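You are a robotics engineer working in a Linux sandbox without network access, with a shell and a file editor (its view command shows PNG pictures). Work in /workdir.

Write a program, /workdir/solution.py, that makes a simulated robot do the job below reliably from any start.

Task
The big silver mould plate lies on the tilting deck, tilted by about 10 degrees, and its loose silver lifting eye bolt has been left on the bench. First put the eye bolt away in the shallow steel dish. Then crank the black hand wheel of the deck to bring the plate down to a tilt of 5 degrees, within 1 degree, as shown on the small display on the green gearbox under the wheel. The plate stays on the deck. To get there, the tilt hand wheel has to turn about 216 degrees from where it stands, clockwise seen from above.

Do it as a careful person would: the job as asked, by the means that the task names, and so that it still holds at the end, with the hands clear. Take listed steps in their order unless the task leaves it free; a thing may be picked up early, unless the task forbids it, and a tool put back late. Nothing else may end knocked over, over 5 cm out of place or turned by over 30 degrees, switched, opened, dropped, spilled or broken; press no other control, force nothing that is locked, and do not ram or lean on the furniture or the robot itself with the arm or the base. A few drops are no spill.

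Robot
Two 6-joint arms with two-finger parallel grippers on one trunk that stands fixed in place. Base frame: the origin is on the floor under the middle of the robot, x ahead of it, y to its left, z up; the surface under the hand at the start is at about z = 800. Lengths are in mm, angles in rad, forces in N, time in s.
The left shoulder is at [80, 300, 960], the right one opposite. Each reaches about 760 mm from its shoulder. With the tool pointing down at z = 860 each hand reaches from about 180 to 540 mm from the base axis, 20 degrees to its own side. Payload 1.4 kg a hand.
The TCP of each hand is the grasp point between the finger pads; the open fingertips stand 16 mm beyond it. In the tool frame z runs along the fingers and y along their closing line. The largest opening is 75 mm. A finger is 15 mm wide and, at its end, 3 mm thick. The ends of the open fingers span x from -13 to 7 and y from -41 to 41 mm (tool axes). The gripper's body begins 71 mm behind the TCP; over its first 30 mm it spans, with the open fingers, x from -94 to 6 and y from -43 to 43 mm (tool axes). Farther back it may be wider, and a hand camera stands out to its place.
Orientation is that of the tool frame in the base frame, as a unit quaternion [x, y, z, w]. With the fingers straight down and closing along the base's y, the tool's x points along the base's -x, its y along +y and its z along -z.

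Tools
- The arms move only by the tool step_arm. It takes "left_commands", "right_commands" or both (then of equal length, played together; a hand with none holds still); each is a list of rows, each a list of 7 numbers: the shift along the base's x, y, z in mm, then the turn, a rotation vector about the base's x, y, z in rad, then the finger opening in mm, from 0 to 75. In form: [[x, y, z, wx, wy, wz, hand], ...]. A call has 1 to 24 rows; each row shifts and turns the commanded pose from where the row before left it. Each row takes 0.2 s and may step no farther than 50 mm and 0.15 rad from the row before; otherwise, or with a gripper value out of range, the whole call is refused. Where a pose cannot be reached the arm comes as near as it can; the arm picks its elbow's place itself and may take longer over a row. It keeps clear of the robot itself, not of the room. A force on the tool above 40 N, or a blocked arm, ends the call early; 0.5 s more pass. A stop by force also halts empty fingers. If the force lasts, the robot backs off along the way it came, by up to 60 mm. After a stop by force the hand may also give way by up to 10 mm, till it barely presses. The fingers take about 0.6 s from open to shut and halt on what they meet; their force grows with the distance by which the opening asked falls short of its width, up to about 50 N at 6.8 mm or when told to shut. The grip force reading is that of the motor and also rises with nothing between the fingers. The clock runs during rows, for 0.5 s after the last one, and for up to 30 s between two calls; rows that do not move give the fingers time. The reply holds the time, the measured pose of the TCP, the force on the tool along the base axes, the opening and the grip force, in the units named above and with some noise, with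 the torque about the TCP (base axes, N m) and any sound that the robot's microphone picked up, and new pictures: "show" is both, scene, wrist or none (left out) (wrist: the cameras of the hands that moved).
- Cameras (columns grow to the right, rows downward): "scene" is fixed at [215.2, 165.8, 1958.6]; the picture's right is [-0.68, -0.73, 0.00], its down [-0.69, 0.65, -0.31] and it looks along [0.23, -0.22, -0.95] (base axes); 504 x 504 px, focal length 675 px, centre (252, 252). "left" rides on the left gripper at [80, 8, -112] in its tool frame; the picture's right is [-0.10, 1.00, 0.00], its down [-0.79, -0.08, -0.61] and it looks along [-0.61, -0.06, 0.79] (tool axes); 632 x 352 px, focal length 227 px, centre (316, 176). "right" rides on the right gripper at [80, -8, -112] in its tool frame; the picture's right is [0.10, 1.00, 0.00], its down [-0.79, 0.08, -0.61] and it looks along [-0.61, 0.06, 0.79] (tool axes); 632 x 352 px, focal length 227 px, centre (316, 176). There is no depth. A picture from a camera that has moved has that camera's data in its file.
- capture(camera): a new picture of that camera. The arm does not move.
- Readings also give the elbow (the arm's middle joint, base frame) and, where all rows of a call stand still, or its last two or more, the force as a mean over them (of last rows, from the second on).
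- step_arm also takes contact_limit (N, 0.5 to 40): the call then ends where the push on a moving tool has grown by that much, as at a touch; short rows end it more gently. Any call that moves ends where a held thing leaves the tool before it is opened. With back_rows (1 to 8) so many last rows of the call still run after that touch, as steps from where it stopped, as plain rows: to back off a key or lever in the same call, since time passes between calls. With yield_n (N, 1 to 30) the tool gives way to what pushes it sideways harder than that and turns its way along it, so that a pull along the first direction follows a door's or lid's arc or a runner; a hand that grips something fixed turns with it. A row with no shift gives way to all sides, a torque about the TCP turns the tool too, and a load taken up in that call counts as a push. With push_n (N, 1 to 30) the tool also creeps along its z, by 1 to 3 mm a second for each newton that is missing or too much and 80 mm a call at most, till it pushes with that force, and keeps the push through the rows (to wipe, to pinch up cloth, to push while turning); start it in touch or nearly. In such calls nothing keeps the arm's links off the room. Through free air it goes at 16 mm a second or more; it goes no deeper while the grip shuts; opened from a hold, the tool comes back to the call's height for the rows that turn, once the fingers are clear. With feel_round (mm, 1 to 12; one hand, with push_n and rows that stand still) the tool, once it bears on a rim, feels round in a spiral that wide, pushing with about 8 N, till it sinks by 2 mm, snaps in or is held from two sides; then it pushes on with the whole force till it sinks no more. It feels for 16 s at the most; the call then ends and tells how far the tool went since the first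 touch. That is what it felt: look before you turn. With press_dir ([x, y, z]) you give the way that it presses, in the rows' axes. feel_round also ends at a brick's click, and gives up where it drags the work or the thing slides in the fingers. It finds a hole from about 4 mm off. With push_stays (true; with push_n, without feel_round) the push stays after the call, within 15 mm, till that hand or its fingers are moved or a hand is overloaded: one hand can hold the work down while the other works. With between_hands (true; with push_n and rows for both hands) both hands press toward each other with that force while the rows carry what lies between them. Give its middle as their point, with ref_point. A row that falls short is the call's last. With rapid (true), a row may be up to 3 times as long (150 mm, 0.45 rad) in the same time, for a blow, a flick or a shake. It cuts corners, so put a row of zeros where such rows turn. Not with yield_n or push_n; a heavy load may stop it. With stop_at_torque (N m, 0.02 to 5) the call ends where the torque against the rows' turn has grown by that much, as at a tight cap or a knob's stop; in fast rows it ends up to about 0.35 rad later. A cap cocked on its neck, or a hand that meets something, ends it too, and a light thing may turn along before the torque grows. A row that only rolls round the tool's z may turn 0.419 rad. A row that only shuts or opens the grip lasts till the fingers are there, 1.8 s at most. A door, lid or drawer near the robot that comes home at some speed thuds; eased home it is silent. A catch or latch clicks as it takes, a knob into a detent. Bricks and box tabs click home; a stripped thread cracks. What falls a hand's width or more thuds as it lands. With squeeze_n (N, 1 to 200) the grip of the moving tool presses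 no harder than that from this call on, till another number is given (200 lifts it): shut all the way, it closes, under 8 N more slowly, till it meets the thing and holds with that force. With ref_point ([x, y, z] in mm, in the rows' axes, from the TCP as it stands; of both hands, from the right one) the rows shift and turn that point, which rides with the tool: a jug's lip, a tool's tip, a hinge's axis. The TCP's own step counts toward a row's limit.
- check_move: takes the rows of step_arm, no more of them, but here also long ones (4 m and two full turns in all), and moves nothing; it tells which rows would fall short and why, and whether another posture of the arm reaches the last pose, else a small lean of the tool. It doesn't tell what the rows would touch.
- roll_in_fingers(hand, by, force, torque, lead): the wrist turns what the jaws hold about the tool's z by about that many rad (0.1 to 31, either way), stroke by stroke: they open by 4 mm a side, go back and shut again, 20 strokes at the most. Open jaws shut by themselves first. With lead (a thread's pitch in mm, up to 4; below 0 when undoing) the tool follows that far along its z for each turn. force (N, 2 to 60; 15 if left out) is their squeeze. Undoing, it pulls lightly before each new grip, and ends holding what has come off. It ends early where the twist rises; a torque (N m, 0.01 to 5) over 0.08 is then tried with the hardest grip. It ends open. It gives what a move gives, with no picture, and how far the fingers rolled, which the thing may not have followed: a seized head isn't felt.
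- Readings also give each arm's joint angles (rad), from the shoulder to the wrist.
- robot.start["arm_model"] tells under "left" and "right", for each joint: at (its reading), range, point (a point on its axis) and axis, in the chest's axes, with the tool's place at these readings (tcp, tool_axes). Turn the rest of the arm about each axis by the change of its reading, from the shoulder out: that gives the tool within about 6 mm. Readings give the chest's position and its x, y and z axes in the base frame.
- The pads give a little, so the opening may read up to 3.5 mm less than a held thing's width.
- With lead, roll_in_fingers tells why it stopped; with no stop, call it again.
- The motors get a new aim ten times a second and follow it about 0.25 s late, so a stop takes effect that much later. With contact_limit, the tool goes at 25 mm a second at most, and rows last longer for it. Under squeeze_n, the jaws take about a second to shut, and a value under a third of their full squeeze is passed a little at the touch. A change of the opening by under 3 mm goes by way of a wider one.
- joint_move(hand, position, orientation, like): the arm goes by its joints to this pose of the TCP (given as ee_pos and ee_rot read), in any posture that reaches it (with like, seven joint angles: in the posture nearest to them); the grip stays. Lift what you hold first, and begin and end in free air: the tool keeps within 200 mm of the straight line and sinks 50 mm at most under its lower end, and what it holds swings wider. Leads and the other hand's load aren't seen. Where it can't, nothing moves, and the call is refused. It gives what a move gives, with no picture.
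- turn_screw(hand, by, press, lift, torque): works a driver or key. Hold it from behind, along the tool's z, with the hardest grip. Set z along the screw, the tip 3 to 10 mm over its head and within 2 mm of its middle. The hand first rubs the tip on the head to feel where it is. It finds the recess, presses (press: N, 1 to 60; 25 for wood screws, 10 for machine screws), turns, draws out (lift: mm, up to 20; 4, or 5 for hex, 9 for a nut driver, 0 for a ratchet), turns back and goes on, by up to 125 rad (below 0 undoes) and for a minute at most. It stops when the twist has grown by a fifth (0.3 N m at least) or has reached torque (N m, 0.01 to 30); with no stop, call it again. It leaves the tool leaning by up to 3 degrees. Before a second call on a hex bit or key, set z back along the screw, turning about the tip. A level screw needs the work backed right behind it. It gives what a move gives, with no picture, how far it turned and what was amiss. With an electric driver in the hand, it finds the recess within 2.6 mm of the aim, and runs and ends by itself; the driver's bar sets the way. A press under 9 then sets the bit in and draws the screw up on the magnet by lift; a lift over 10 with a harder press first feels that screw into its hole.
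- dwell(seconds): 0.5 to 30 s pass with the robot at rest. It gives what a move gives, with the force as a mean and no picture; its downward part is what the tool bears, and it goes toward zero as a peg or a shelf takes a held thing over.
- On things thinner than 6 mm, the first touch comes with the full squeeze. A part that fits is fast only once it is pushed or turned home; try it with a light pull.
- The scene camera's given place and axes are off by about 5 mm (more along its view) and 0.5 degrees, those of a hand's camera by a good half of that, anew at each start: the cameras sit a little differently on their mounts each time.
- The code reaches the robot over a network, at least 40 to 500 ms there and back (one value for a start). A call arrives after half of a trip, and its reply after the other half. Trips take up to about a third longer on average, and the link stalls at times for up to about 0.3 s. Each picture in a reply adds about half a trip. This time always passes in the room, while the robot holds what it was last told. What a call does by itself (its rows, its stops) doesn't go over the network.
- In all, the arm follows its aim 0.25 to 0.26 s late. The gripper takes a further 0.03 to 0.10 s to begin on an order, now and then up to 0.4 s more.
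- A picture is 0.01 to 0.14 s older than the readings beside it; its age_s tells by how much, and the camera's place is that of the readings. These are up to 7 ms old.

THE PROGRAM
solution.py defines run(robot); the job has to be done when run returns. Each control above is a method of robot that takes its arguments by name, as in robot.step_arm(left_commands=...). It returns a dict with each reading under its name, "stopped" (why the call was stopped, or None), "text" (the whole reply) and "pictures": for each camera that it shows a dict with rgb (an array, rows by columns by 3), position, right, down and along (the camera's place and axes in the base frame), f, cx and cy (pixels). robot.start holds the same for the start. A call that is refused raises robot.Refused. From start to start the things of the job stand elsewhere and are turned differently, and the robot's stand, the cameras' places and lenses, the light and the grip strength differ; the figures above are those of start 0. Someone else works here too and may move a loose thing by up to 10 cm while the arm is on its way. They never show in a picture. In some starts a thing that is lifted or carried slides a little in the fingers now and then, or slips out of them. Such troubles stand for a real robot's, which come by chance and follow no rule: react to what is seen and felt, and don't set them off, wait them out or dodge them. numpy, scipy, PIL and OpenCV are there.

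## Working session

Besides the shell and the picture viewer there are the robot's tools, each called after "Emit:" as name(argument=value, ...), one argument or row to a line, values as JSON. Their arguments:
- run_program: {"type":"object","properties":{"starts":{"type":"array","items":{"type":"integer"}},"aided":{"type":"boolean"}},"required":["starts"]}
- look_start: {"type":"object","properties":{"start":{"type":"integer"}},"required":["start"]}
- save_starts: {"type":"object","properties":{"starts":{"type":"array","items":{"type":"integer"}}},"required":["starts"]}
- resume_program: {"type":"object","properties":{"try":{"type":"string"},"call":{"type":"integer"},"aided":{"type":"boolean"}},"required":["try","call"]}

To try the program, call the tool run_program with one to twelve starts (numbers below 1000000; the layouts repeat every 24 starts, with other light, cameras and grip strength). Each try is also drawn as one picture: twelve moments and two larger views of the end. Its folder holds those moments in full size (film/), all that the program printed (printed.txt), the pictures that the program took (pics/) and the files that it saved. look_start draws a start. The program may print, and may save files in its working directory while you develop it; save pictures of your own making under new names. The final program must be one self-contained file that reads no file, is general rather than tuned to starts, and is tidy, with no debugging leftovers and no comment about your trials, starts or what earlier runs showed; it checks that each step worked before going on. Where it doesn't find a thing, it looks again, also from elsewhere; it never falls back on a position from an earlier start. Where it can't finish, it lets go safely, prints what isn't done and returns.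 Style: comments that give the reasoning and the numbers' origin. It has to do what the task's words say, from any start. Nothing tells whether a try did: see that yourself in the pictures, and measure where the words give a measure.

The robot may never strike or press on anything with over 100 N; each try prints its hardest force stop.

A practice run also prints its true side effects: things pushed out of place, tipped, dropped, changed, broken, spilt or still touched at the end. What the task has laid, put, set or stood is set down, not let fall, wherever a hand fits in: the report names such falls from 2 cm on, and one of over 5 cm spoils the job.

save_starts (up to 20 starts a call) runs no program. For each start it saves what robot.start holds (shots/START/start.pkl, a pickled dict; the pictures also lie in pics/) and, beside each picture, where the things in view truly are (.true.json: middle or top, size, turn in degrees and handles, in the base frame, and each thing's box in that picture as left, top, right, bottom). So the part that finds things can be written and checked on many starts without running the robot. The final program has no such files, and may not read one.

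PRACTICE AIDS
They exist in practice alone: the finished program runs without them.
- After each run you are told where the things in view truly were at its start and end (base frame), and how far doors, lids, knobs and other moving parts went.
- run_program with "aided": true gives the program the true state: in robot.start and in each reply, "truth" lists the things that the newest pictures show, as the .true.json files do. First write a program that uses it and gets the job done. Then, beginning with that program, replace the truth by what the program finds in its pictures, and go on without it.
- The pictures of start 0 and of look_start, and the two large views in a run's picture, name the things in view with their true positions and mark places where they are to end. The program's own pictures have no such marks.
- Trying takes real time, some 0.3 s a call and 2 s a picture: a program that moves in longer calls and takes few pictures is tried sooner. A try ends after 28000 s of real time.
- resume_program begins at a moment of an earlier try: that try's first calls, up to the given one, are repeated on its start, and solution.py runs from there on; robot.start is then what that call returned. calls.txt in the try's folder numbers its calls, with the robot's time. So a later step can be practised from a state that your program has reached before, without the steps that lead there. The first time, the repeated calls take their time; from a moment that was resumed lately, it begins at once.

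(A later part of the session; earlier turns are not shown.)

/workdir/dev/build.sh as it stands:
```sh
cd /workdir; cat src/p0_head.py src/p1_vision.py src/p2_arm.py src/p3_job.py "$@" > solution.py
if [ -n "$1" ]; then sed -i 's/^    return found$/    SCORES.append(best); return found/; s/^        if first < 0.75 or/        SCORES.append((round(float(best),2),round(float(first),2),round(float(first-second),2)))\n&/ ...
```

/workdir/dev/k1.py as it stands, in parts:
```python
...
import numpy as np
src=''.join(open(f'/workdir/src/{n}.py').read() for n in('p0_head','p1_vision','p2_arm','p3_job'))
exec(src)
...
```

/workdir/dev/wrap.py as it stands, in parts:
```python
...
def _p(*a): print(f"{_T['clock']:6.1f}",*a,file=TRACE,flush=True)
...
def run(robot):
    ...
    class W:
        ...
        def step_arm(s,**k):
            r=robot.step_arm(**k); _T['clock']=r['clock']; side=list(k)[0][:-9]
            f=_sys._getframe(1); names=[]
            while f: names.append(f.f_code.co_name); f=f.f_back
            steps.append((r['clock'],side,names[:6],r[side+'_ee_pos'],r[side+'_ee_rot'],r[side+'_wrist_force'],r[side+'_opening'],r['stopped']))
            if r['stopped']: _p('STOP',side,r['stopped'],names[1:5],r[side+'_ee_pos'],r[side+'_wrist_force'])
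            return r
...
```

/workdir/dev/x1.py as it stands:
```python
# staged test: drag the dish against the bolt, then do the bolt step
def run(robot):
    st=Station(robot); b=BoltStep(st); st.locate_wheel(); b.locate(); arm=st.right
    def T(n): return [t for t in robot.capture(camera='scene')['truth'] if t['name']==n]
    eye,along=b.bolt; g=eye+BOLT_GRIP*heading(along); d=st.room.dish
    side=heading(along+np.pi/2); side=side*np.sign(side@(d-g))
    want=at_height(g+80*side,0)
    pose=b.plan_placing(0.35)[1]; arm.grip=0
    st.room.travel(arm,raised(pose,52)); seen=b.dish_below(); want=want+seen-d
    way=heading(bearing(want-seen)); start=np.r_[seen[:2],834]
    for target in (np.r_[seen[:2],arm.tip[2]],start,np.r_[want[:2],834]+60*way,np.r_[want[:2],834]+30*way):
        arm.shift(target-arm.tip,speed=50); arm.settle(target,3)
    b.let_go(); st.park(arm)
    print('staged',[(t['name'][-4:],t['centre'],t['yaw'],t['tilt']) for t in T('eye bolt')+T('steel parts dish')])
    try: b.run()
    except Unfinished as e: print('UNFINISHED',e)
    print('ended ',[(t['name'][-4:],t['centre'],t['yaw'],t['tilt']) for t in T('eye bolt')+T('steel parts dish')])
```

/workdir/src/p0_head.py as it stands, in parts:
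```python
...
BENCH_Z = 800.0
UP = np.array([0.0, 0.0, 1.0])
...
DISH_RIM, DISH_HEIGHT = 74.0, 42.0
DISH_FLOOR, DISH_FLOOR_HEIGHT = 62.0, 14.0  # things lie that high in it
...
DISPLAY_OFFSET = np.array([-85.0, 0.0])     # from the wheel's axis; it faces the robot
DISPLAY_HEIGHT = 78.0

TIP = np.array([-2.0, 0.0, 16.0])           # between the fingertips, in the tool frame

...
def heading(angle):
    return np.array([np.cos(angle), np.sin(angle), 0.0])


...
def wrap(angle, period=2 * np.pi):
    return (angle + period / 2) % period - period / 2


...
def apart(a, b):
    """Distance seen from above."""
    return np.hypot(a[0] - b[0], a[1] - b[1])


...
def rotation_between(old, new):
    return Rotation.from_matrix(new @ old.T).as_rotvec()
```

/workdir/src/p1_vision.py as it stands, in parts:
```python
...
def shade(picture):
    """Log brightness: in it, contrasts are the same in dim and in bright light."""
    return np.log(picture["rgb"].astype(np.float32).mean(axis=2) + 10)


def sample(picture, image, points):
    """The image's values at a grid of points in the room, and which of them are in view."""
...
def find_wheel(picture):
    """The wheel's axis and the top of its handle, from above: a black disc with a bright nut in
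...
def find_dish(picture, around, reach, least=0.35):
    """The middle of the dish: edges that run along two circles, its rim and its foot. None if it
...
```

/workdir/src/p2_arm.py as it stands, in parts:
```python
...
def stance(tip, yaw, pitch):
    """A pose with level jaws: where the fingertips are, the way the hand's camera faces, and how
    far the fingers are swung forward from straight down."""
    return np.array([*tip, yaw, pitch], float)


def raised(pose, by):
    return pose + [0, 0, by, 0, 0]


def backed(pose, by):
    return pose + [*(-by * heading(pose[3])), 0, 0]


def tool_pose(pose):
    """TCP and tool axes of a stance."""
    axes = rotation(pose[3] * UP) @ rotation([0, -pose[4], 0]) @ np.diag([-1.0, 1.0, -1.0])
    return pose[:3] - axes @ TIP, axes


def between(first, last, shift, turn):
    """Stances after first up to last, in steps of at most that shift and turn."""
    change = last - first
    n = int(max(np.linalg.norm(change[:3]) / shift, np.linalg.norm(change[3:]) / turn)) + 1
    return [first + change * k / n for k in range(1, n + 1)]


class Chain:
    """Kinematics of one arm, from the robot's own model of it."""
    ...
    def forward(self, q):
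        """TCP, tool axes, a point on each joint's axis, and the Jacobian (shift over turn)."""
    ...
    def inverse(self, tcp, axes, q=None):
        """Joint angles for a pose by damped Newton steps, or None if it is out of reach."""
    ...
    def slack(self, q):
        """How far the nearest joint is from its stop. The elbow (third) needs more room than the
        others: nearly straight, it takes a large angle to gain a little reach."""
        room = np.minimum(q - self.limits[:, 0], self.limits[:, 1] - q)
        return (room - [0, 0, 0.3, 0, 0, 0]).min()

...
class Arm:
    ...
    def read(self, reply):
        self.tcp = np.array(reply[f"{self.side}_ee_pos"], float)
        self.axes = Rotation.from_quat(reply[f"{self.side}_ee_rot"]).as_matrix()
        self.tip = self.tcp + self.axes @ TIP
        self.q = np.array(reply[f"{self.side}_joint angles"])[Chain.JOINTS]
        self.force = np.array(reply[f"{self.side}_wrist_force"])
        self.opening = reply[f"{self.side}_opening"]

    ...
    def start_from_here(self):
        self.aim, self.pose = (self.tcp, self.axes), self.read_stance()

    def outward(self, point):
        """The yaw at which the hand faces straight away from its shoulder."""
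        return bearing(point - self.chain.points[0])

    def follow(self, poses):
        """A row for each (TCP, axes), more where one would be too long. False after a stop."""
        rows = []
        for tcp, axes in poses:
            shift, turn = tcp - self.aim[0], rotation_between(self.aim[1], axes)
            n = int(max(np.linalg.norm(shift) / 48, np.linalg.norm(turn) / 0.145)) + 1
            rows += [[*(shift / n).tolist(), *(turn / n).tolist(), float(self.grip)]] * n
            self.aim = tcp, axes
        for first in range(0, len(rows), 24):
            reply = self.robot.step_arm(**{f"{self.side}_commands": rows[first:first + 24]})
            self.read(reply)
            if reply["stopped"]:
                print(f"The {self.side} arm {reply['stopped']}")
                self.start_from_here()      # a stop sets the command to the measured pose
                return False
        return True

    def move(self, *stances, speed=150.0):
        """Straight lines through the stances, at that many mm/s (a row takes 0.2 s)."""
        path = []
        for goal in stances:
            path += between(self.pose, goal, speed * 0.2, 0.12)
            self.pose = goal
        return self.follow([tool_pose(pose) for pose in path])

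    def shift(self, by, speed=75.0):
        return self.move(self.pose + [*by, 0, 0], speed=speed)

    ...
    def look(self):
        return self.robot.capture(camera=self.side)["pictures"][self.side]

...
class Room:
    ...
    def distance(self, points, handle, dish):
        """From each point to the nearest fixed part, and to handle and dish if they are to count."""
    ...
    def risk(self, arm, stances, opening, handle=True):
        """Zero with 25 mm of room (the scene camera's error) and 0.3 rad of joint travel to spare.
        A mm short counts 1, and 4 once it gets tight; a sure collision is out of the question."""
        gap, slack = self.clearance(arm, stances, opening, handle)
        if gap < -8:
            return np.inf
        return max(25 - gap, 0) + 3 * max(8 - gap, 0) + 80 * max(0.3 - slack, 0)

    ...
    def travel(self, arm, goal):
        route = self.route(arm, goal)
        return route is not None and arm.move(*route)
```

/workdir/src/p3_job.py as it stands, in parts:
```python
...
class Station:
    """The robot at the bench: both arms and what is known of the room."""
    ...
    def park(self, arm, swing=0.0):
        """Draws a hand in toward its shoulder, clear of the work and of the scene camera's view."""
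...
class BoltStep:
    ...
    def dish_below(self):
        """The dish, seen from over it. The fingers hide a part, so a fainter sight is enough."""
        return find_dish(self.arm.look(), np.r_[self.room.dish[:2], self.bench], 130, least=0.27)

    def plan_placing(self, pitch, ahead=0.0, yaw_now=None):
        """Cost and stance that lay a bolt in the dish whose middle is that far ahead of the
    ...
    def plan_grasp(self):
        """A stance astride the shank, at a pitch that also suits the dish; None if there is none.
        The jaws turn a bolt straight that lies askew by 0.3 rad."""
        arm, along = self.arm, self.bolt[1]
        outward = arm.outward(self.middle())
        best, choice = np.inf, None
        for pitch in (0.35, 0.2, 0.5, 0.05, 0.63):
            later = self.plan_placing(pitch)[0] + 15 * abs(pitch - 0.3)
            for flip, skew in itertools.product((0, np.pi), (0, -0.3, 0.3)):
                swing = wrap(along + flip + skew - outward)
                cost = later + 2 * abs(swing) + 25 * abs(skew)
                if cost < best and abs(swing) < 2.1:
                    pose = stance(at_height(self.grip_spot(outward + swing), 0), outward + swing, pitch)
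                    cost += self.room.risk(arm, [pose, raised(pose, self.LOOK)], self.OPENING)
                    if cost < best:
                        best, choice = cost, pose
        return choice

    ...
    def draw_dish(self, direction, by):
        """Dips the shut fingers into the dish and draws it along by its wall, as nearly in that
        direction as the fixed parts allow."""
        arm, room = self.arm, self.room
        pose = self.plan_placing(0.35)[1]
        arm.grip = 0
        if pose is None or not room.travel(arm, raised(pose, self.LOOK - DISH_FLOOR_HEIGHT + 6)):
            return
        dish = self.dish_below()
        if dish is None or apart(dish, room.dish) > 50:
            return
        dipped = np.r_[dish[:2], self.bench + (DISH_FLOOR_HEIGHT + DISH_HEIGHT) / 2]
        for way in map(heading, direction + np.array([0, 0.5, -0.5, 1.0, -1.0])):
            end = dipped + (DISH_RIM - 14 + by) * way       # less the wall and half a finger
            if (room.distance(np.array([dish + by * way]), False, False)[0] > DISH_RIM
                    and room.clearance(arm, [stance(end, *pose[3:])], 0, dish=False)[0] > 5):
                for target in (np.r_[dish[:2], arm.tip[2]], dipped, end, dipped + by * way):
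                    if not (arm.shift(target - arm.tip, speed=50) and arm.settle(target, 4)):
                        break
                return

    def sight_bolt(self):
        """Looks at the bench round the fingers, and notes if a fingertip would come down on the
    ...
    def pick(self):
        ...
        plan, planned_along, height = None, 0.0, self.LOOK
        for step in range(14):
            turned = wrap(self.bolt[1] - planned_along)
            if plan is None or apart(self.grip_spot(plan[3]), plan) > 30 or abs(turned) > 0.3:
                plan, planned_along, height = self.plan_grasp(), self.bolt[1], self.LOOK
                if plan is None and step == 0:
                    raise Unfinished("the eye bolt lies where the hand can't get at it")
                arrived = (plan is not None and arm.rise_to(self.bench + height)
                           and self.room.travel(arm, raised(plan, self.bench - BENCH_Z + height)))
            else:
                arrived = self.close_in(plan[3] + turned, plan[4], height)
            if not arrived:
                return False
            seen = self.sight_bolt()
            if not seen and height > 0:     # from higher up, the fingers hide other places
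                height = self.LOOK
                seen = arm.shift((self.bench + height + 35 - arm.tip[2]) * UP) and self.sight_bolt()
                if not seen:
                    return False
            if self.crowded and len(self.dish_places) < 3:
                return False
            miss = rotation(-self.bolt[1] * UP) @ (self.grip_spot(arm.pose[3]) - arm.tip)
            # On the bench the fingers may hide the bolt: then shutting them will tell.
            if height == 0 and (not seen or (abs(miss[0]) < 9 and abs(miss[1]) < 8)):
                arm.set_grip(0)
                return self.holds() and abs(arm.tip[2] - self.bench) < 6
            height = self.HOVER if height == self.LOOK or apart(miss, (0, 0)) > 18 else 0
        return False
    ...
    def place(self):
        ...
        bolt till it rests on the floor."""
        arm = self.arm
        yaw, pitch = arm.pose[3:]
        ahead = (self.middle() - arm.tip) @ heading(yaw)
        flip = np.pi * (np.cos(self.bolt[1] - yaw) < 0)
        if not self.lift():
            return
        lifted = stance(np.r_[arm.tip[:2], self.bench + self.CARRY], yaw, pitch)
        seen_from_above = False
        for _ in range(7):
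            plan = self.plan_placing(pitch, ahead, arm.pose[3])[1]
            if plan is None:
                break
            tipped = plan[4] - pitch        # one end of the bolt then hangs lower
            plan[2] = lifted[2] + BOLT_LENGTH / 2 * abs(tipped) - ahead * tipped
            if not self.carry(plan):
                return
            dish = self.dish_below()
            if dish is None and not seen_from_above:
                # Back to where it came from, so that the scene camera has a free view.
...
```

View /workdir/view/m.png

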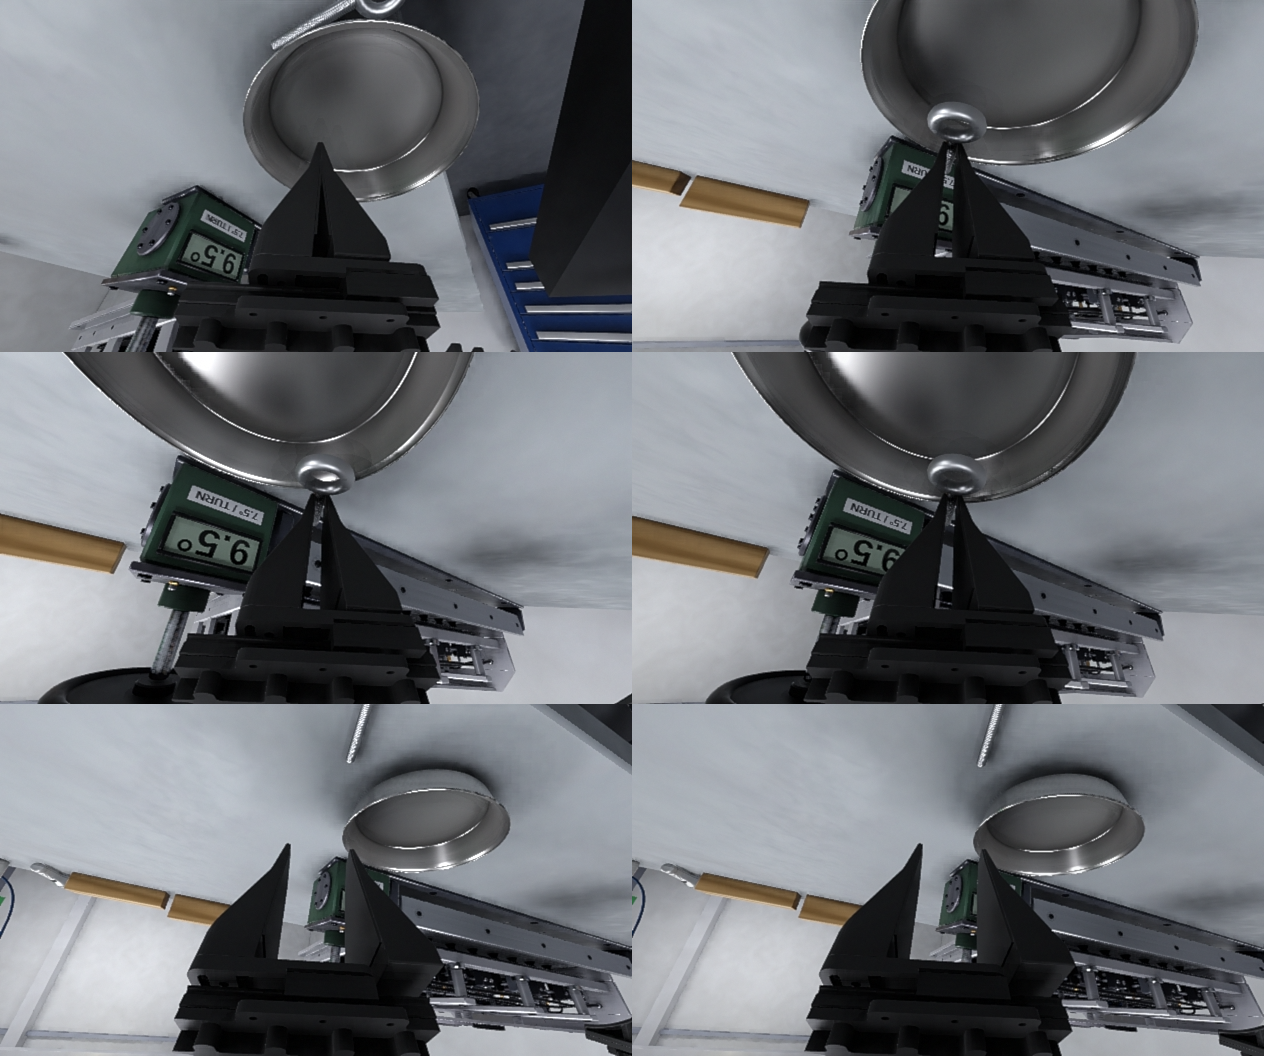

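```bash
cd /workdir; cut -c1-60 runs/031_start15/printed.txt | head -8; grep -o "right_elbow.*" runs/031_start15/printed.txt | cut -c1-400; cat > dev/bias.py <<'E'
import glob,re,sys,numpy as np
R=[]
for d in sorted(sum((glob.glob(a) for a in sys.argv[1:]),[])):
    try: L=open(d+'/trace.txt').read().splitlines()
    except: continue
    num=lambda l:list(map(float,re.findall(r'-?\d+\.\d*',l)))
    for i,l in enumerate(L):
        if 'touch_down True' in l and i>2 and 'find_dish hand' in L[i-1] and 'carry True' in L[i-2]:
            c=num(L[i-2])[1:6]; t=num(l)[1:4]; fd=num(L[i-1]); nx=[x for x in L[i+1:i+4] if 'scene' in x]
            if len(nx)<2 or 'true ((' not in nx[1]: print(d,'no release',c,t); continue
            D=num(nx[0].split('true')[1]); B=num(nx[1].split('true')[1])
            h=np.array([np.cos(c[3]),np.sin(c[3])]); n=np.array([-h[1],h[0]]); e=np.array(B[:2])-D[:2]; dr=np.array(t[:2])-c[:2]
            R.append((c[4],e@h,e@n,dr@h,dr@n)); print(f'{d[5:]:12s} pitch {c[4]:.1f} yaw {c[3]:4.1f} fwd {e@h:5.1f} side {e@n:5.1f} drift {dr@h:5.1f} {dr@n:5.1f} z {t[2]:.0f} score {fd[4]:.2f} eye_ahead {np.cos(np.radians(B[3])-c[3])<0}')
R=np.array(R); print(R.mean(0),R.std(0),np.polyfit(R[:,0],R[:,1],1))
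E
python dev/bias.py 'runs/019*' 'runs/021*' 'runs/023*' 'runs/024*' 'runs/027*' 'runs/029*' 'runs/030*'
```

```text
0 [287.9, -252.1, 918.0] None ['stopped', 'text', 'clock', '
    clock: 4.3 | left_ee_pos: [399.1, 299.0, 885.8] | left_e
1 [250.1, -251.2, 917.3] None ['stopped', 'text', 'clock', '
    clock: 5.3 | left_ee_pos: [399.1, 299.0, 885.8] | left_e
2 [250.0, -251.2, 917.3] None ['stopped', 'text', 'clock', '
    clock: 6.0 | left_ee_pos: [399.1, 299.0, 885.8] | left_e
3 [250.0, -251.2, 917.2] None ['stopped', 'text', 'clock', '
    clock: 6.8 | left_ee_pos: [399.1, 299.0, 885.8] | left_e
right_elbow: [318.6, -277.5, 1068.
019_start0   pitch 0.4 yaw  0.5 fwd  12.6 side   2.2 drift   1.7  -1.7 z 812 score 0.48 eye_ahead True
019_start13  pitch 0.4 yaw  0.8 fwd  11.3 side  -4.4 drift   4.6  -2.7 z 816 score 0.47 eye_ahead True
019_start17  pitch 0.4 yaw  1.7 fwd   0.7 side  -2.1 drift  -0.2  -1.1 z 816 score 0.47 eye_ahead True
019_start6   pitch 0.4 yaw  0.2 fwd  15.5 side   6.0 drift   5.8   1.3 z 827 score 0.42 eye_ahead False
021_start1   pitch 0.4 yaw -0.3 fwd  13.9 side  -0.9 drift   1.5   1.3 z 818 score 0.56 eye_ahead True
021_start10  pitch 0.4 yaw  0.3 fwd  14.3 side  -1.3 drift   3.2  -0.5 z 821 score 0.45 eye_ahead True
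021_start11  pitch 0.4 yaw  0.4 fwd   9.7 side   2.4 drift   6.7   0.4 z 819 score 0.36 eye_ahead False
runs/021_start2 no release [582.5, -74.6, 859.0, 0.4, 0.6] [581.4, -75.2, 856.9]
021_start2   pitch 0.6 yaw  0.4 fwd  15.7 side -14.2 drift   6.1  -0.2 z 821 score 0.36 eye_ahead False
021_start3   pitch 0.5 yaw  1.1 fwd   9.4 side  -0.8 drift   2.5  -0.5 z 824 score 0.34 eye_ahead False
021_start4   pitch 0.4 yaw  0.4 fwd  18.8 side   0.7 drift   2.4  -2.0 z 816 score 0.41 eye_ahead False
021_start5   pitch 0.5 yaw  1.4 fwd  -0.3 side  -4.1 drift   1.2  -2.3 z 823 score 0.45 eye_ahead True
021_start7   pitch 0.4 yaw  1.4 fwd   8.6 side  -8.7 drift   1.6  -1.1 z 818 score 0.51 eye_ahead True
021_start9   pitch 0.4 yaw  0.2 fwd   8.0 side  -5.7 drift   5.5   1.4 z 822 score 0.45 eye_ahead True
023_start12  pitch 0.4 yaw -0.4 fwd  -0.2 side   3.2 drift  -1.0   2.6 z 815 score 0.49 eye_ahead False
023_start14  pitch 0.4 yaw  1.1 fwd   9.8 side   0.5 drift   3.4  -2.1 z 818 score 0.44 eye_ahead True
023_start15  pitch 0.4 yaw -0.1 fwd   6.8 side  -7.4 drift   1.8   0.3 z 815 score 0.41 eye_ahead False
023_start16  pitch 0.4 yaw  1.4 fwd   8.1 side  -5.7 drift   0.5  -1.8 z 817 score 0.39 eye_ahead False
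023_start18  pitch 0.4 yaw  0.4 fwd   8.1 side -14.3 drift   0.8  -1.1 z 817 score 0.47 eye_ahead True
runs/023_start19 no release [557.5, -718.2, 906.3, -0.7, 0.7] [540.9, -705.0, 886.1]
023_start20  pitch 0.5 yaw  1.8 fwd  17.9 side   2.0 drift  -1.1  -2.8 z 816 score 0.32 eye_ahead False
023_start21  pitch 0.4 yaw  0.5 fwd   8.4 side  -3.4 drift   3.1  -0.6 z 818 score 0.46 eye_ahead True
023_start22  pitch 0.4 yaw  0.4 fwd  19.4 side  -2.8 drift  -6.7   3.5 z 817 score 0.50 eye_ahead True
023_start23  pitch 0.4 yaw  1.0 fwd   1.0 side  -5.3 drift   0.2  -4.2 z 820 score 0.47 eye_ahead True
024_start0   pitch 0.3 yaw  0.9 fwd   7.8 side  -0.2 drift   1.7  -2.5 z 814 score 0.48 eye_ahead True
024_start19  pitch 0.3 yaw  0.0 fwd  18.0 side   2.0 drift   4.4   3.4 z 822 score 0.40 eye_ahead False
024_start22  pitch 0.3 yaw  0.4 fwd  18.3 side  -5.6 drift  -5.2   2.2 z 816 score 0.51 eye_ahead True
024_start3   pitch 0.5 yaw  0.7 fwd  17.8 side   7.2 drift   4.3  -1.3 z 825 score 0.29 eye_ahead False
024_start5   pitch 0.6 yaw  0.6 fwd   4.4 side  -0.6 drift  10.0   0.6 z 826 score 0.45 eye_ahead True
024_start6   pitch 0.3 yaw -0.2 fwd   5.5 side   3.2 drift   2.3   1.8 z 825 score 0.39 eye_ahead False
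027_start1   pitch 0.3 yaw -0.3 fwd   9.4 side  -3.4 drift   2.3   0.2 z 817 score 0.50 eye_ahead True
027_start13  pitch 0.3 yaw  0.8 fwd   9.2 side   3.4 drift   3.2  -1.7 z 816 score 0.47 eye_ahead True
027_start18  pitch 0.3 yaw  0.4 fwd  10.2 side -11.9 drift   1.8   0.5 z 816 score 0.46 eye_ahead True
027_start3   pitch 0.3 yaw -0.1 fwd  18.3 side   7.9 drift   1.5  -1.3 z 814 score 0.49 eye_ahead True
029_start12  pitch 0.2 yaw  0.3 fwd  13.3 side  -1.0 drift   4.4  -0.5 z 814 score 0.44 eye_ahead True
029_start17  pitch 0.2 yaw  1.7 fwd  -2.8 side  -5.7 drift   1.1  -0.6 z 816 score 0.45 eye_ahead True
029_start19  pitch 0.2 yaw  0.5 fwd   1.3 side  -1.8 drift   3.2   0.2 z 819 score 0.45 eye_ahead False
029_start20  pitch 0.1 yaw  0.1 fwd   0.9 side  -1.1 drift   1.5   2.8 z 816 score 0.39 eye_ahead True
029_start21  pitch 0.2 yaw  0.6 fwd  10.5 side  -2.3 drift   2.4  -1.1 z 817 score 0.49 eye_ahead True
029_start4   pitch 0.3 yaw  0.5 fwd  18.8 side  -1.1 drift   0.9  -0.4 z 816 score 0.40 eye_ahead False
030_start10  pitch 0.2 yaw  0.3 fwd  13.7 side  -3.2 drift   1.0  -0.5 z 818 score 0.45 eye_ahead True
030_start12  pitch 0.2 yaw  0.3 fwd  12.4 side  -0.7 drift   2.5  -0.8 z 814 score 0.47 eye_ahead True
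030_start15  pitch 0.2 yaw  0.1 fwd   6.1 side  -9.7 drift   5.6  -0.2 z 814 score 0.42 eye_ahead False
030_start16  pitch 0.3 yaw  1.9 fwd   8.8 side  -2.0 drift  -0.2  -0.0 z 820 score 0.38 eye_ahead False
030_start17  pitch 0.3 yaw  1.8 fwd  -3.1 side  -0.3 drift   2.7  -0.1 z 818 score 0.44 eye_ahead True
030_start19  pitch 0.6 yaw  0.1 fwd  18.1 side   0.2 drift  -1.9  -1.0 z 829 score 0.38 eye_ahead False
030_start20  pitch 0.3 yaw  1.9 fwd   0.3 side  -2.2 drift  -1.5  -1.6 z 816 score 0.44 eye_ahead False
030_start21  pitch 0.3 yaw  0.5 fwd   3.4 side  -4.2 drift   2.2   0.3 z 818 score 0.47 eye_ahead True
030_start4   pitch 0.3 yaw  0.5 fwd  18.2 side  -4.2 drift   3.1  -0.6 z 817 score 0.42 eye_ahead False
030_start5   pitch 0.3 yaw  0.7 fwd   5.0 side  -0.3 drift   3.7   1.5 z 820 score 0.46 eye_ahead True
runs/030_start6 no release [389.0, 98.2, 875.3, 0.5, 0.6] [390.4, 99.0, 868.6]
runs/030_start6 no release [389.0, 98.2, 875.3, 0.5, 0.6] [393.6, 103.5, 866.9]
runs/030_start6 no release [389.0, 98.2, 875.3, 0.5, 0.6] [391.6, 103.6, 868.1]
runs/030_start6 no release [389.0, 98.2, 875.3, 0.5, 0.6] [400.5, 114.9, 848.4]
[ 0.35416667  9.60829362 -2.11663485  2.09913532 -0.30419872] [0.10984522 6.396914   4.68917639 2.78362163 1.62122732] [12.62179299  5.13807527]
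```

```bash
cd /workdir; cat > dev/x4.py <<'E'
def run(robot):
    st=Station(robot); arm=st.right; st.park(arm)
    arm.move(stance([330,-250,900],0.3,0.35))
    def extra(r): return [l for l in r['text'].splitlines() if not l.startswith(('left_','right_','chest','clock','truth'))]
    for k in range(3):
        r=robot.step_arm(right_commands=[[-20,0,0,0,0,0,75]]*2)
        print(k,r['right_ee_pos'],r['stopped'],r['right_joint angles'],str(extra(r))[:500])
    r=robot.step_arm(right_commands=[[40,0,0,0,0,0,75]]*12)
    print(r['right_ee_pos'],r['stopped'],r['right_joint angles'],str(extra(r))[:500])
    print([ (x,arm.chain.inverse(*tool_pose(stance([x,-250,900],0.3,0.35))) is not None) for x in (280,260,250,240,220)])
E
sh dev/build.sh dev/x4.py
```

```text
(no output)
```

Emit:
run_program(
  starts=[15],
  aided=true,
)

```text
start 15: the program ran to its end; ended at 9 s after 6 calls; force stops 0; side effects: none; picture: runs/032_start15/film.png
truly, at the start (base frame, mm): eye bolt middle [265.0, -78.0, 804.0], turned -17.0 degrees; steel parts dish middle [490.0, -159.0, 821.0], turned -29.0 degrees; tilt hand wheel middle [546.0, 5.0, 1021.0], turned to 455.7 degrees (shut 0.0, open 2160.0); tilting deck middle [769.0, 480.0, 889.0], turned to 9.5 degrees (shut 0.0, open 45.0); mould plate middle [775.0, 484.0, 993.0], turned -90.0 degrees
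truly, at the end (base frame, mm): eye bolt middle [265.0, -78.0, 804.0], turned -17.0 degrees; steel parts dish middle [490.0, -159.0, 821.0], turned -29.0 degrees; tilt hand wheel middle [546.0, 5.0, 1021.0], turned to 455.7 degrees (shut 0.0, open 2160.0); tilting deck middle [769.0, 480.0, 889.0], turned to 9.5 degrees (shut 0.0, open 45.0); mould plate middle [775.0, 484.0, 993.0], turned -90.0 degrees
truly, parts that move: tilt hand wheel turns from 0 (shut) to 2160 (open) degrees: 455.7 at the start, 455.7 to 455.7 on the way, 455.7 at the end; tilting deck turns from 0 (shut) to 45 (open) degrees: 9.5 at the start, 9.5 to 9.5 on the way, 9.5 at the end
0 [287.1, -251.7, 917.6] None [0.202, -0.297, 0.0, 2.325, 0.756, 1.534, -0.094] ["right joints allow a turn about the tool's z of: [2.269, -2.094]"]
1 [249.6, -251.4, 917.8] None [0.243, -0.459, 0.0, 2.424, 0.817, 1.546, -0.056] ["right joints allow a turn about the tool's z of: [2.269, -2.269]"]
2 [249.5, -251.2, 917.7] None [0.244, -0.459, 0.0, 2.424, 0.817, 1.546, -0.056] ["right hand out of reach, approached as far as the arm can: row 1 (row 1: the arm would meet the robot's body; short by 20.0 mm and 0.0 rad)", "right joints allow a turn about the tool's z of: [2.269, -2.269]"]
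[592.3, -251.9, 914.0] None [0.086, 1.147, 0.0, 0.314, 1.351, 1.504, -0.197] ["right hand out of reach, approached as far as the arm can: row 9 (row 9: the arm can't take that pose from this posture; short by 10.0 mm and 0.0 rad)", "right joints allow a turn about the tool's z of: [2.269, -1.92]"]
[(280, True), (260, True), (250, True), (240, True), (220, True)]
```

```bash
cd /workdir; cat > dev/x5.py <<'E'
import pickle
def run(robot):
    st=Station(robot); arm=st.right; arm.move(stance([380,-250,900],0.15,0.2))
    rng=np.random.default_rng(0); out=[]
    while len(out)<420:
        tip=np.array([rng.uniform(190,330),rng.uniform(-380,130),rng.choice([800,850,880])])
        pose=stance(tip,arm.outward(tip)+rng.uniform(-2.0,2.0)*rng.choice([0.3,1]),rng.choice([0.05,0.2,0.35,0.5,0.63]))
        q=arm.chain.inverse(*tool_pose(pose))
        if q is None or arm.chain.slack(q)<0.05: continue
        if apart(tip,arm.chain.points[0])>260 and rng.random()<0.6: continue
        tcp,axes=tool_pose(pose)
        r=robot.check_move(right_commands=[[*(tcp-arm.aim[0]).tolist(),*rotation_between(arm.aim[1],axes).tolist(),36.0]])
        out.append((pose,q,r['text']))
    pickle.dump((out,robot.start['arm_model']),open('reach.pkl','wb'))
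E
sh dev/build.sh dev/x5.py
```

```text
(no output)
```

Emit:
run_program(
  starts=[15],
  aided=true,
)

```text
start 15: the program ran to its end; ended at 26 s after 421 calls; force stops 0; side effects: none; picture: runs/033_start15/film.png
truly, at the start (base frame, mm): eye bolt middle [265.0, -78.0, 804.0], turned -17.0 degrees; steel parts dish middle [490.0, -159.0, 821.0], turned -29.0 degrees; tilt hand wheel middle [546.0, 5.0, 1021.0], turned to 455.7 degrees (shut 0.0, open 2160.0); tilting deck middle [769.0, 480.0, 889.0], turned to 9.5 degrees (shut 0.0, open 45.0); mould plate middle [775.0, 484.0, 993.0], turned -90.0 degrees
truly, at the end (base frame, mm): eye bolt middle [265.0, -78.0, 804.0], turned -17.0 degrees; steel parts dish middle [490.0, -159.0, 821.0], turned -29.0 degrees; tilt hand wheel middle [546.0, 5.0, 1021.0], turned to 455.7 degrees (shut 0.0, open 2160.0); tilting deck middle [769.0, 480.0, 889.0], turned to 9.5 degrees (shut 0.0, open 45.0); mould plate middle [775.0, 484.0, 993.0], turned -90.0 degrees
truly, parts that move: tilt hand wheel turns from 0 (shut) to 2160 (open) degrees: 455.7 at the start, 455.7 to 455.7 on the way, 455.7 at the end; tilting deck turns from 0 (shut) to 45 (open) degrees: 9.5 at the start, 9.5 to 9.5 on the way, 9.5 at the end
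```

```bash
cd /workdir; cat > dev/k5.py <<'E'
import pickle,re,collections,glob,numpy as np
exec(''.join(open(f'/workdir/src/{n}.py').read() for n in('p0_head','p1_vision','p2_arm','p3_job')))
out,_=pickle.load(open(sorted(glob.glob('runs/*/reach.pkl'))[-1],'rb'))
C=collections.Counter(re.sub(r'-?\d+\.?\d*','#',t)[:230] for _,_,t in out)
for k,v in C.most_common(8): print(v,k)
E
python dev/k5.py
```

```text
365 every row is in reach
46 right hand would fall short: row # (row #: the arm would meet the robot's body; short by # mm and # rad; no clear posture reaches the last pose from here; it does with the tool turned by [#, #, #] rad about the base axes)
6 right hand would fall short: row # (row #: the arm would meet the robot's body; short by # mm and # rad; no clear posture reaches the last pose from here)
3 right hand would fall short: row # (row #: the arm would meet the robot's body; short by # mm and # rad; another posture of the arm reaches the last pose)
```

```bash
cd /workdir; cat >> dev/k5.py <<'E'
st=pickle.load(open('shots/15/start.pkl','rb'))
ch=Chain(st,'right'); np.set_printoptions(precision=2,suppress=True,linewidth=170)
rows=[]
for pose,q,t in out:
    tcp,ax=tool_pose(pose); cam=tcp+ax@[80,-8,-112]; pts=ch.forward(q)[2]
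    m=re.search(r'short by (\S+) mm',t)
    rows.append((float(m.group(1)) if m else -1,*cam,*pts[4],*pose,q[1],q[2]))
R=np.array(rows); bad=R[:,0]>=0
print('short cam(3) wrist(3) pose(5) q2 q3')
for r in R[bad][np.argsort(R[bad][:,2])]: print(np.round(r[:10]).astype(int),r[10:])
print('good with the lowest camera x')
G=R[~bad]
for r in G[np.argsort(G[:,1])][:45]: print(np.round(r[:10]).astype(int),r[10:])
E
python dev/k5.py | tail -103
```

```text
3 right hand would fall short: row # (row #: the arm would meet the robot's body; short by # mm and # rad; another posture of the arm reaches the last pose)
short cam(3) wrist(3) pose(5) q2 q3
[  28  104 -366  959  250 -390 1045  210 -373  850] [-0.14  0.2  -0.37  2.57]
[  40  104 -351  972  235 -378 1079  224 -368  880] [-0.2   0.35 -0.55  2.56]
[  24  122 -333  909  270 -357  995  227 -346  800] [-0.21  0.2  -0.2   2.69]
[  31  112 -329  972  244 -304 1079  229 -299  880] [ 0.19  0.35 -0.59  2.58]
[   5  206 -314  959  235 -181 1042  203 -208  850] [ 1.53  0.2  -0.34  2.55]
[  36  123 -309  924  281 -339  986  211 -324  800] [-0.26  0.05 -0.11  2.63]
[  28  119 -299  989  250 -371 1075  210 -354  880] [-0.63  0.2  -0.45  2.49]
[   4  135 -298 1004  288 -249 1066  218 -266  880] [ 0.28  0.05 -0.27  2.39]
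[  13  151 -297  942  213 -181 1048  193 -184  850] [ 1.15  0.35 -0.48  2.65]
[  45  112 -297  959  251 -351 1045  209 -338  850] [-0.48  0.2  -0.43  2.61]
[   4  146 -297  959  288 -250 1045  245 -259  850] [ 0.28  0.2  -0.26  2.51]
[  32  107 -291  989  256 -311 1075  212 -307  880] [-0.23  0.2  -0.49  2.51]
[  12  131 -290  989  257 -211 1075  218 -229  880] [ 0.54  0.2  -0.39  2.46]
[  31  110 -286  972  245 -280 1079  231 -285  880] [-0.06  0.35 -0.58  2.57]
[  61   92 -285  953  186 -215 1079  200 -207  880] [ 0.56  0.5  -0.8   2.68]
[  43  111 -283  953  225 -310 1078  237 -328  880] [-0.4   0.5  -0.72  2.66]
[  41  102 -273  959  248 -242 1045  206 -254  850] [ 0.11  0.2  -0.44  2.61]
[  11  134 -270  959  277 -224 1045  235 -238  850] [ 0.23  0.2  -0.28  2.52]
[  52   97 -269  959  239 -310 1044  196 -306  850] [-0.43  0.2  -0.53  2.65]
[  32  282 -269  909  219 -190  984  191 -215  800] [ 2.54  0.2  -0.22  2.7 ]
[   5  185 -266  974  240 -406 1035  202 -353  850] [-1.47  0.05 -0.32  2.55]
[  20  128 -264  953  245 -275 1078  259 -293  880] [-0.28  0.5  -0.6   2.62]
[  52   82 -257  972  200 -190 1079  192 -204  880] [ 0.38  0.35 -0.62  2.59]
[  16  259 -255  873  252 -158  985  202 -135  800] [ 1.96  0.5  -0.06  2.61]
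[  26  154 -249  909  225 -118  994  196 -151  800] [ 1.09  0.2  -0.07  2.59]
[  14  259 -245  909  236 -117  990  211 -150  800] [ 1.97  0.2  -0.01  2.53]
[  33   86 -217  953  188 -161 1077  212 -174  880] [ 0.26  0.5  -0.58  2.6 ]
[  47   70 -215  953  171 -158 1076  197 -174  880] [ 0.25  0.5  -0.62  2.62]
[  17  158 -210  924  245  -76  986  202 -133  800] [0.97 0.05 0.14 2.38]
[  25  148 -202  873  207 -100  999  214  -86  800] [ 0.99  0.5  -0.08  2.67]
[  32  103 -193  892  194  -94  999  192 -111  800] [ 0.68  0.35 -0.09  2.63]
[   6  125 -191  873  209 -109  999  228 -107  800] [ 0.62  0.5  -0.1   2.69]
[   7  211 -179  989  228 -285 1064  190 -283  880] [-1.85  0.2  -0.53  2.53]
[  21  108 -172  892  204  -78  998  203  -96  800] [ 0.62  0.35 -0.02  2.56]
[   7  112 -168  942  215 -220 1039  195 -256  850] [-0.88  0.35 -0.51  2.65]
[  18  129 -160  873  201  -68  999  220  -63  800] [0.76 0.5  0.02 2.58]
[  13  166 -158  855  261 -129  991  308 -154  800] [-0.03  0.63  0.02  2.63]
[  18  154 -146  855  245 -107  991  295 -126  800] [0.08 0.63 0.03 2.61]
[   4  135 -143  873  212  -54  998  233  -52  800] [0.69 0.5  0.08 2.51]
[  39  112 -129  892  193  -23  998  194  -40  800] [0.76 0.35 0.14 2.39]
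[  16  166 -129  855  256  -87  991  306 -102  800] [0.13 0.63 0.11 2.53]
[  15   61 -112  873  160  -73  988  195 -111  800] [-0.05  0.5  -0.04  2.59]
[  16  202  -89  974  213   69 1036  197   -1  850] [1.54 0.05 0.4  1.8 ]
[  27  199  -89  974  204   69 1036  190    0  850] [1.58 0.05 0.39 1.81]
[ 30 163 -74 892 215  50 999 211  37 800] [1.1  0.35 0.38 2.07]
[ 45 284 -67 909 205  26 989 193 -13 800] [2.54 0.2  0.35 2.09]
[ 24 212 -63 924 225  95 986 208  26 800] [1.52 0.05 0.58 1.74]
[  19  155  -56  855  239  -55  974  278 -127  800] [-0.58  0.63  0.22  2.34]
[ 10 256 -45 892 238  81 996 216  69 800] [1.84 0.35 0.51 1.86]
[  10   89  -40  923  172  -55 1024  193 -125  850] [-0.74  0.5   0.    2.31]
[ 20 240 -24 855 239  73 993 216 116 800] [1.69 0.63 0.49 2.  ]
[ 10 218 -13 873 235 102 998 227 120 800] [1.44 0.5  0.55 1.84]
[ 38 135  -8 855 187  77 994 228  98 800] [0.79 0.63 0.44 2.08]
[  7 111   8 924 245  -3 984 194 -23 800] [-0.45  0.05  0.34  2.11]
[ 47 205  10 909 213 158 995 200 116 800] [1.54 0.2  0.73 1.47]
good with the lowest camera x
[  -1   74 -140  942  194 -133 1041  192 -171  850] [-0.32  0.35 -0.33  2.55]
[  -1   83  -90  923  184  -68 1035  215 -114  850] [-0.24  0.5  -0.11  2.41]
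[ -1  91  -6 909 220  17 989 197 -17 800] [-0.18  0.2   0.34  2.1 ]
[  -1   94 -213  972  210 -147 1078  206 -166  880] [ 0.33  0.35 -0.43  2.5 ]
[  -1   94   59  989  220   85 1069  200   50  880] [-0.16  0.2   0.43  1.62]
[  -1   95   30  905  175   72 1029  237   31  850] [-0.05  0.63  0.35  1.92]
[  -1  104 -168  923  197  -97 1047  223 -106  850] [ 0.42  0.5  -0.25  2.55]
[  -1  105 -195  942  216 -121 1048  213 -140  850] [ 0.4   0.35 -0.27  2.53]
[  -1  105   23  989  228   89 1072  207   52  880] [0.21 0.2  0.43 1.61]
[  -1  106 -141  989  242 -151 1071  207 -173  880] [-0.39  0.2  -0.28  2.38]
[  -1  110 -155  892  232 -166  992  222 -200  800] [-0.45  0.35 -0.18  2.68]
[  -1  111   24  923  175  121 1047  202  122  850] [0.76 0.5  0.46 1.75]
[ -1 111  96 924 241 169 985 195 125 800] [0.24 0.05 0.86 1.25]
[ -1 112  96 924 249 117 985 200  88 800] [-0.18  0.05  0.69  1.55]
[  -1  112 -210  989  257 -192 1074  218 -211  880] [-0.08  0.2  -0.34  2.43]
[  -1  113 -181  909  256 -155  993  219 -178  800] [-0.04  0.2  -0.07  2.59]
[  -1  114  -23  923  187   68 1047  215   64  850] [0.65 0.5  0.3  1.98]
[  -1  115 -132  923  212  -70 1045  241  -86  850] [ 0.29  0.5  -0.11  2.43]
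[  -1  116 -174  923  226 -144 1044  249 -171  850] [-0.04  0.5  -0.31  2.59]
[  -1  118 -198 1004  272 -211 1066  205 -217  880] [-0.3   0.05 -0.28  2.39]
[  -1  119 -191  953  210 -117 1078  231 -119  880] [ 0.5   0.5  -0.35  2.49]
[ -1 122 -35 873 224  -9 987 254 -53 800] [-0.19  0.5   0.26  2.24]
[  -1  123 -246 1004  251 -148 1066  192 -191  880] [ 0.58  0.05 -0.22  2.36]
[  -1  123 -166  923  229 -121 1045  254 -140  850] [ 0.13  0.5  -0.23  2.53]
[  -1  124 -377  959  246 -305 1043  204 -307  850] [ 0.65  0.2  -0.48  2.63]
[  -1  125 -102  953  211 -130 1058  218 -197  880] [-0.85  0.5  -0.25  2.39]
[  -1  127 -255  953  231 -303 1076  234 -335  880] [-0.7   0.5  -0.67  2.63]
[  -1  127 -196  905  219 -157 1042  266 -171  850] [ 0.12  0.63 -0.39  2.69]
[ -1 127 -63 892 240   2 996 242 -25 800] [0.25 0.35 0.29 2.18]
[  -1  127   16  972  236    8 1066  236  -38  880] [-0.53  0.35  0.21  1.91]
[  -1  128 -202  989  260 -134 1074  225 -160  880] [ 0.33  0.2  -0.2   2.33]
[  -1  129 -205  989  242 -107 1075  211 -138  880] [ 0.61  0.2  -0.18  2.31]
[  -1  129   60  935  201  126 1069  258  118  880] [0.36 0.63 0.48 1.64]
[  -1  129   88  972  239  147 1073  248  114  880] [0.15 0.35 0.65 1.29]
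[  -1  130  139  953  224  157 1061  259  104  880] [-0.32  0.5   0.72  1.18]
[  -1  131   93  935  203   94 1044  248   13  880] [-0.65  0.63  0.53  1.54]
[  -1  131   -2  935  199   70 1071  251   74  880] [0.51 0.63 0.28 1.93]
[  -1  133  -10  959  251   73 1043  229   36  850] [0.37 0.2  0.44 1.73]
[  -1  134 -119  909  248  -25  994  222  -60  800] [0.52 0.2  0.24 2.24]
[  -1  135  -83 1004  233   44 1066  192  -15  880] [0.78 0.05 0.31 1.8 ]
[  -1  135 -316  909  283 -294  994  239 -295  800] [ 0.12  0.2  -0.17  2.67]
[  -1  136 -258  972  263 -299 1078  245 -311  880] [-0.52  0.35 -0.48  2.52]
[  -1  138 -259  942  248 -332 1047  226 -343  850] [-0.83  0.35 -0.49  2.65]
[  -1  139 -168  953  232  -98 1078  255 -102  880] [ 0.46  0.5  -0.22  2.4 ]
[  -1  139 -328  989  248 -231 1074  208 -248  880] [ 0.78  0.2  -0.46  2.5 ]
```

```bash
cd /workdir; cat > dev/edge.py <<'E'
import pickle,numpy as np
exec(''.join(open(f'/workdir/src/{n}.py').read() for n in('p0_head','p1_vision')))
o=[]
for s in range(24):
    p=pickle.load(open(f'shots/{s}/start.pkl','rb'))['pictures']['scene']
    x,y=np.meshgrid(np.arange(120,320,2.),np.arange(-120,120,4.)); v,seen=sample(p,shade(p),np.dstack([x,y,0*x+800]))
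    m=np.median(v,axis=0); g=m[2:]-m[:-2]; o.append((s,int(x[0,1+g.argmax()]),int(find_wheel(p)[0][0])))
print(o)
E
python dev/edge.py
python - <<'E'
def edit(p):
    global s; s=open(p).read()
def rep(a,b):
    global s
    assert s.count(a)==1,(s.count(a),a); s=s.replace(a,b)
edit('src/p2_arm.py')
rep('''def tool_pose(pose):''','''def withdrawn(pose, height):
    """Drawn back along the fingers till they are that much higher."""
    return backed(raised(pose, height), height * np.tan(pose[4]))


def tool_pose(pose):''')
rep('''        """A row for each (TCP, axes), more where one would be too long. False after a stop."""''',
'''        """A row for each (TCP, axes), more where one would be too long. False if the arm is stopped
        or falls short; the robot then counts on from where the arm has got to.\"\"\"''')
rep('''            if reply["stopped"]:
                print(f"The {self.side} arm {reply['stopped']}")
                self.start_from_here()      # a stop sets the command to the measured pose
                return False
        return True
''','''            if reply["stopped"] or "out of reach" in reply["text"]:
                print(f"The {self.side} arm {reply['stopped'] or 'fell short of its aim'}.")
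                self.start_from_here()
                return False
        return True

    def reaches(self, *stances):
        """Asks the robot: its own body bars some poses that the joints would allow."""
        corners = [self.pose, *stances]
        path = [tool_pose(pose) for a, b in zip(corners, corners[1:]) for pose in between(a, b, 200, 1)]
        rows = [[*(new[0] - old[0]).tolist(), *rotation_between(old[1], new[1]).tolist(), self.grip]
                for old, new in zip([self.aim, *path], path)]
        return "fall short" not in self.robot.check_move(**{f"{self.side}_commands": rows})["text"]
''')
open('src/p2_arm.py','w').write(s)

edit('src/p3_job.py')
rep('''        """The dish, seen from over it. The fingers hide a part, so a fainter sight is enough."""
        return find_dish(self.arm.look(), np.r_[self.room.dish[:2], self.bench], 130, least=0.27)
''','''        """The dish, seen from over it. Only a part is in view, so a fainter sight is enough. That
        part is mostly its far side, which seems the farther the flatter the camera looks at it."""
        dish = find_dish(self.arm.look(), np.r_[self.room.dish[:2], self.bench], 130, least=0.27)
        yaw, pitch = self.arm.pose[3:]
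        return None if dish is None else dish - 30 * pitch * heading(yaw)
''')
rep('''                    cost += self.room.risk(arm, [pose, raised(pose, self.LOOK)], self.OPENING)
                    if cost < best:
''','''                    approach = [withdrawn(pose, self.LOOK), pose]
                    cost += self.room.risk(arm, approach, self.OPENING)
                    if cost < best and arm.reaches(*approach):
''')
rep("self.room.travel(arm, raised(plan, self.bench - BENCH_Z + height)))","self.room.travel(arm, withdrawn(plan, self.bench - BENCH_Z + height)))")
rep('''            if not seen and height > 0:     # from higher up, the fingers hide other places
                height = self.LOOK
                seen = arm.shift((self.bench + height + 35 - arm.tip[2]) * UP) and self.sight_bolt()
                if not seen:
                    return False
''','''            if not seen and height > 0:     # from farther off, more of the bench is in view
                height = self.LOOK
                farther = backed(withdrawn(arm.pose, self.bench + height + 30 - arm.tip[2]), 20)
                arm.move(farther, speed=75)
                if not self.sight_bolt():
                    return False
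''')
rep('''        seen_from_above = False
        for _ in range(7):
            plan = self.plan_placing(pitch, ahead, arm.pose[3])[1]
''','''        seen_from_above, rim_touches = False, 0
        for _ in range(7):
            # The bolt lies along the line of sight, where the dish's place is least sure.
            plan = self.plan_placing(pitch, ahead + (0, 18, -18)[rim_touches % 3], arm.pose[3])[1]
''')
rep('''                seen_from_above = False
                arm.rise_to''','''                seen_from_above, rim_touches = False, rim_touches + 1
                arm.rise_to''')
rep("np.array([0, 0.5, -0.5, 1.0, -1.0])","np.array([0, 0.5, -0.5, 1.0, -1.0, 1.4, -1.4])")
open('src/p3_job.py','w').write(s)
E
```

```text
[(0, 204, 547), (1, 252, 600), (2, 254, 603), (3, 190, 537), (4, 212, 551), (5, 196, 541), (6, 254, 600), (7, 256, 600), (8, 262, 602), (9, 256, 603), (10, 194, 543), (11, 256, 600), (12, 246, 599), (13, 262, 606), (14, 256, 600), (15, 202, 543), (16, 250, 598), (17, 250, 596), (18, 202, 545), (19, 246, 593), (20, 248, 597), (21, 204, 549), (22, 184, 659), (23, 208, 552)]
```

```bash
cd /workdir; python - <<'E'
def edit(p):
    global s; s=open(p).read()
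def rep(a,b):
    global s
    assert s.count(a)==1,(s.count(a),a); s=s.replace(a,b)
edit('src/p3_job.py')
rep('''        direction as the fixed parts allow."""''','''        direction as the fixed parts and the bench's edge allow."""''')
rep('''            end = dipped + (DISH_RIM - 14 + by) * way       # less the wall and half a finger
            if (room.distance(np.array([dish + by * way]), False, False)[0] > DISH_RIM
''','''            goal = room.dish + by * way
            end = dipped + (DISH_RIM - 14 + by) * way       # less the wall and half a finger
            if (goal[0] > min(room.dish[0], room.wheel[0] - BENCH_FRONT + DISH_FLOOR / 2)
                    and room.distance(np.array([goal]), False, False)[0] > DISH_RIM
''')
rep('''        for _ in range(7):
            # The bolt''','''        for _ in range(9):
            # The bolt''')
open('src/p3_job.py','w').write(s)
edit('src/p0_head.py')
rep('''DISPLAY_HEIGHT = 78.0
''','''DISPLAY_HEIGHT = 78.0
BENCH_FRONT = 345.0         # from the wheel's axis to the bench's edge
''')
open('src/p0_head.py','w').write(s)
edit('dev/wrap.py')
rep("            if r['stopped']: _p(","            if 'out of reach' in r['text']: _p('SHORT',side,names[1:5],[l for l in r['text'].splitlines() if 'out of reach' in l])\n            if r['stopped']: _p(")
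open('dev/wrap.py','w').write(s)
E
sh dev/build.sh dev/x1.py dev/wrap.py
```

```text
(no output)
```

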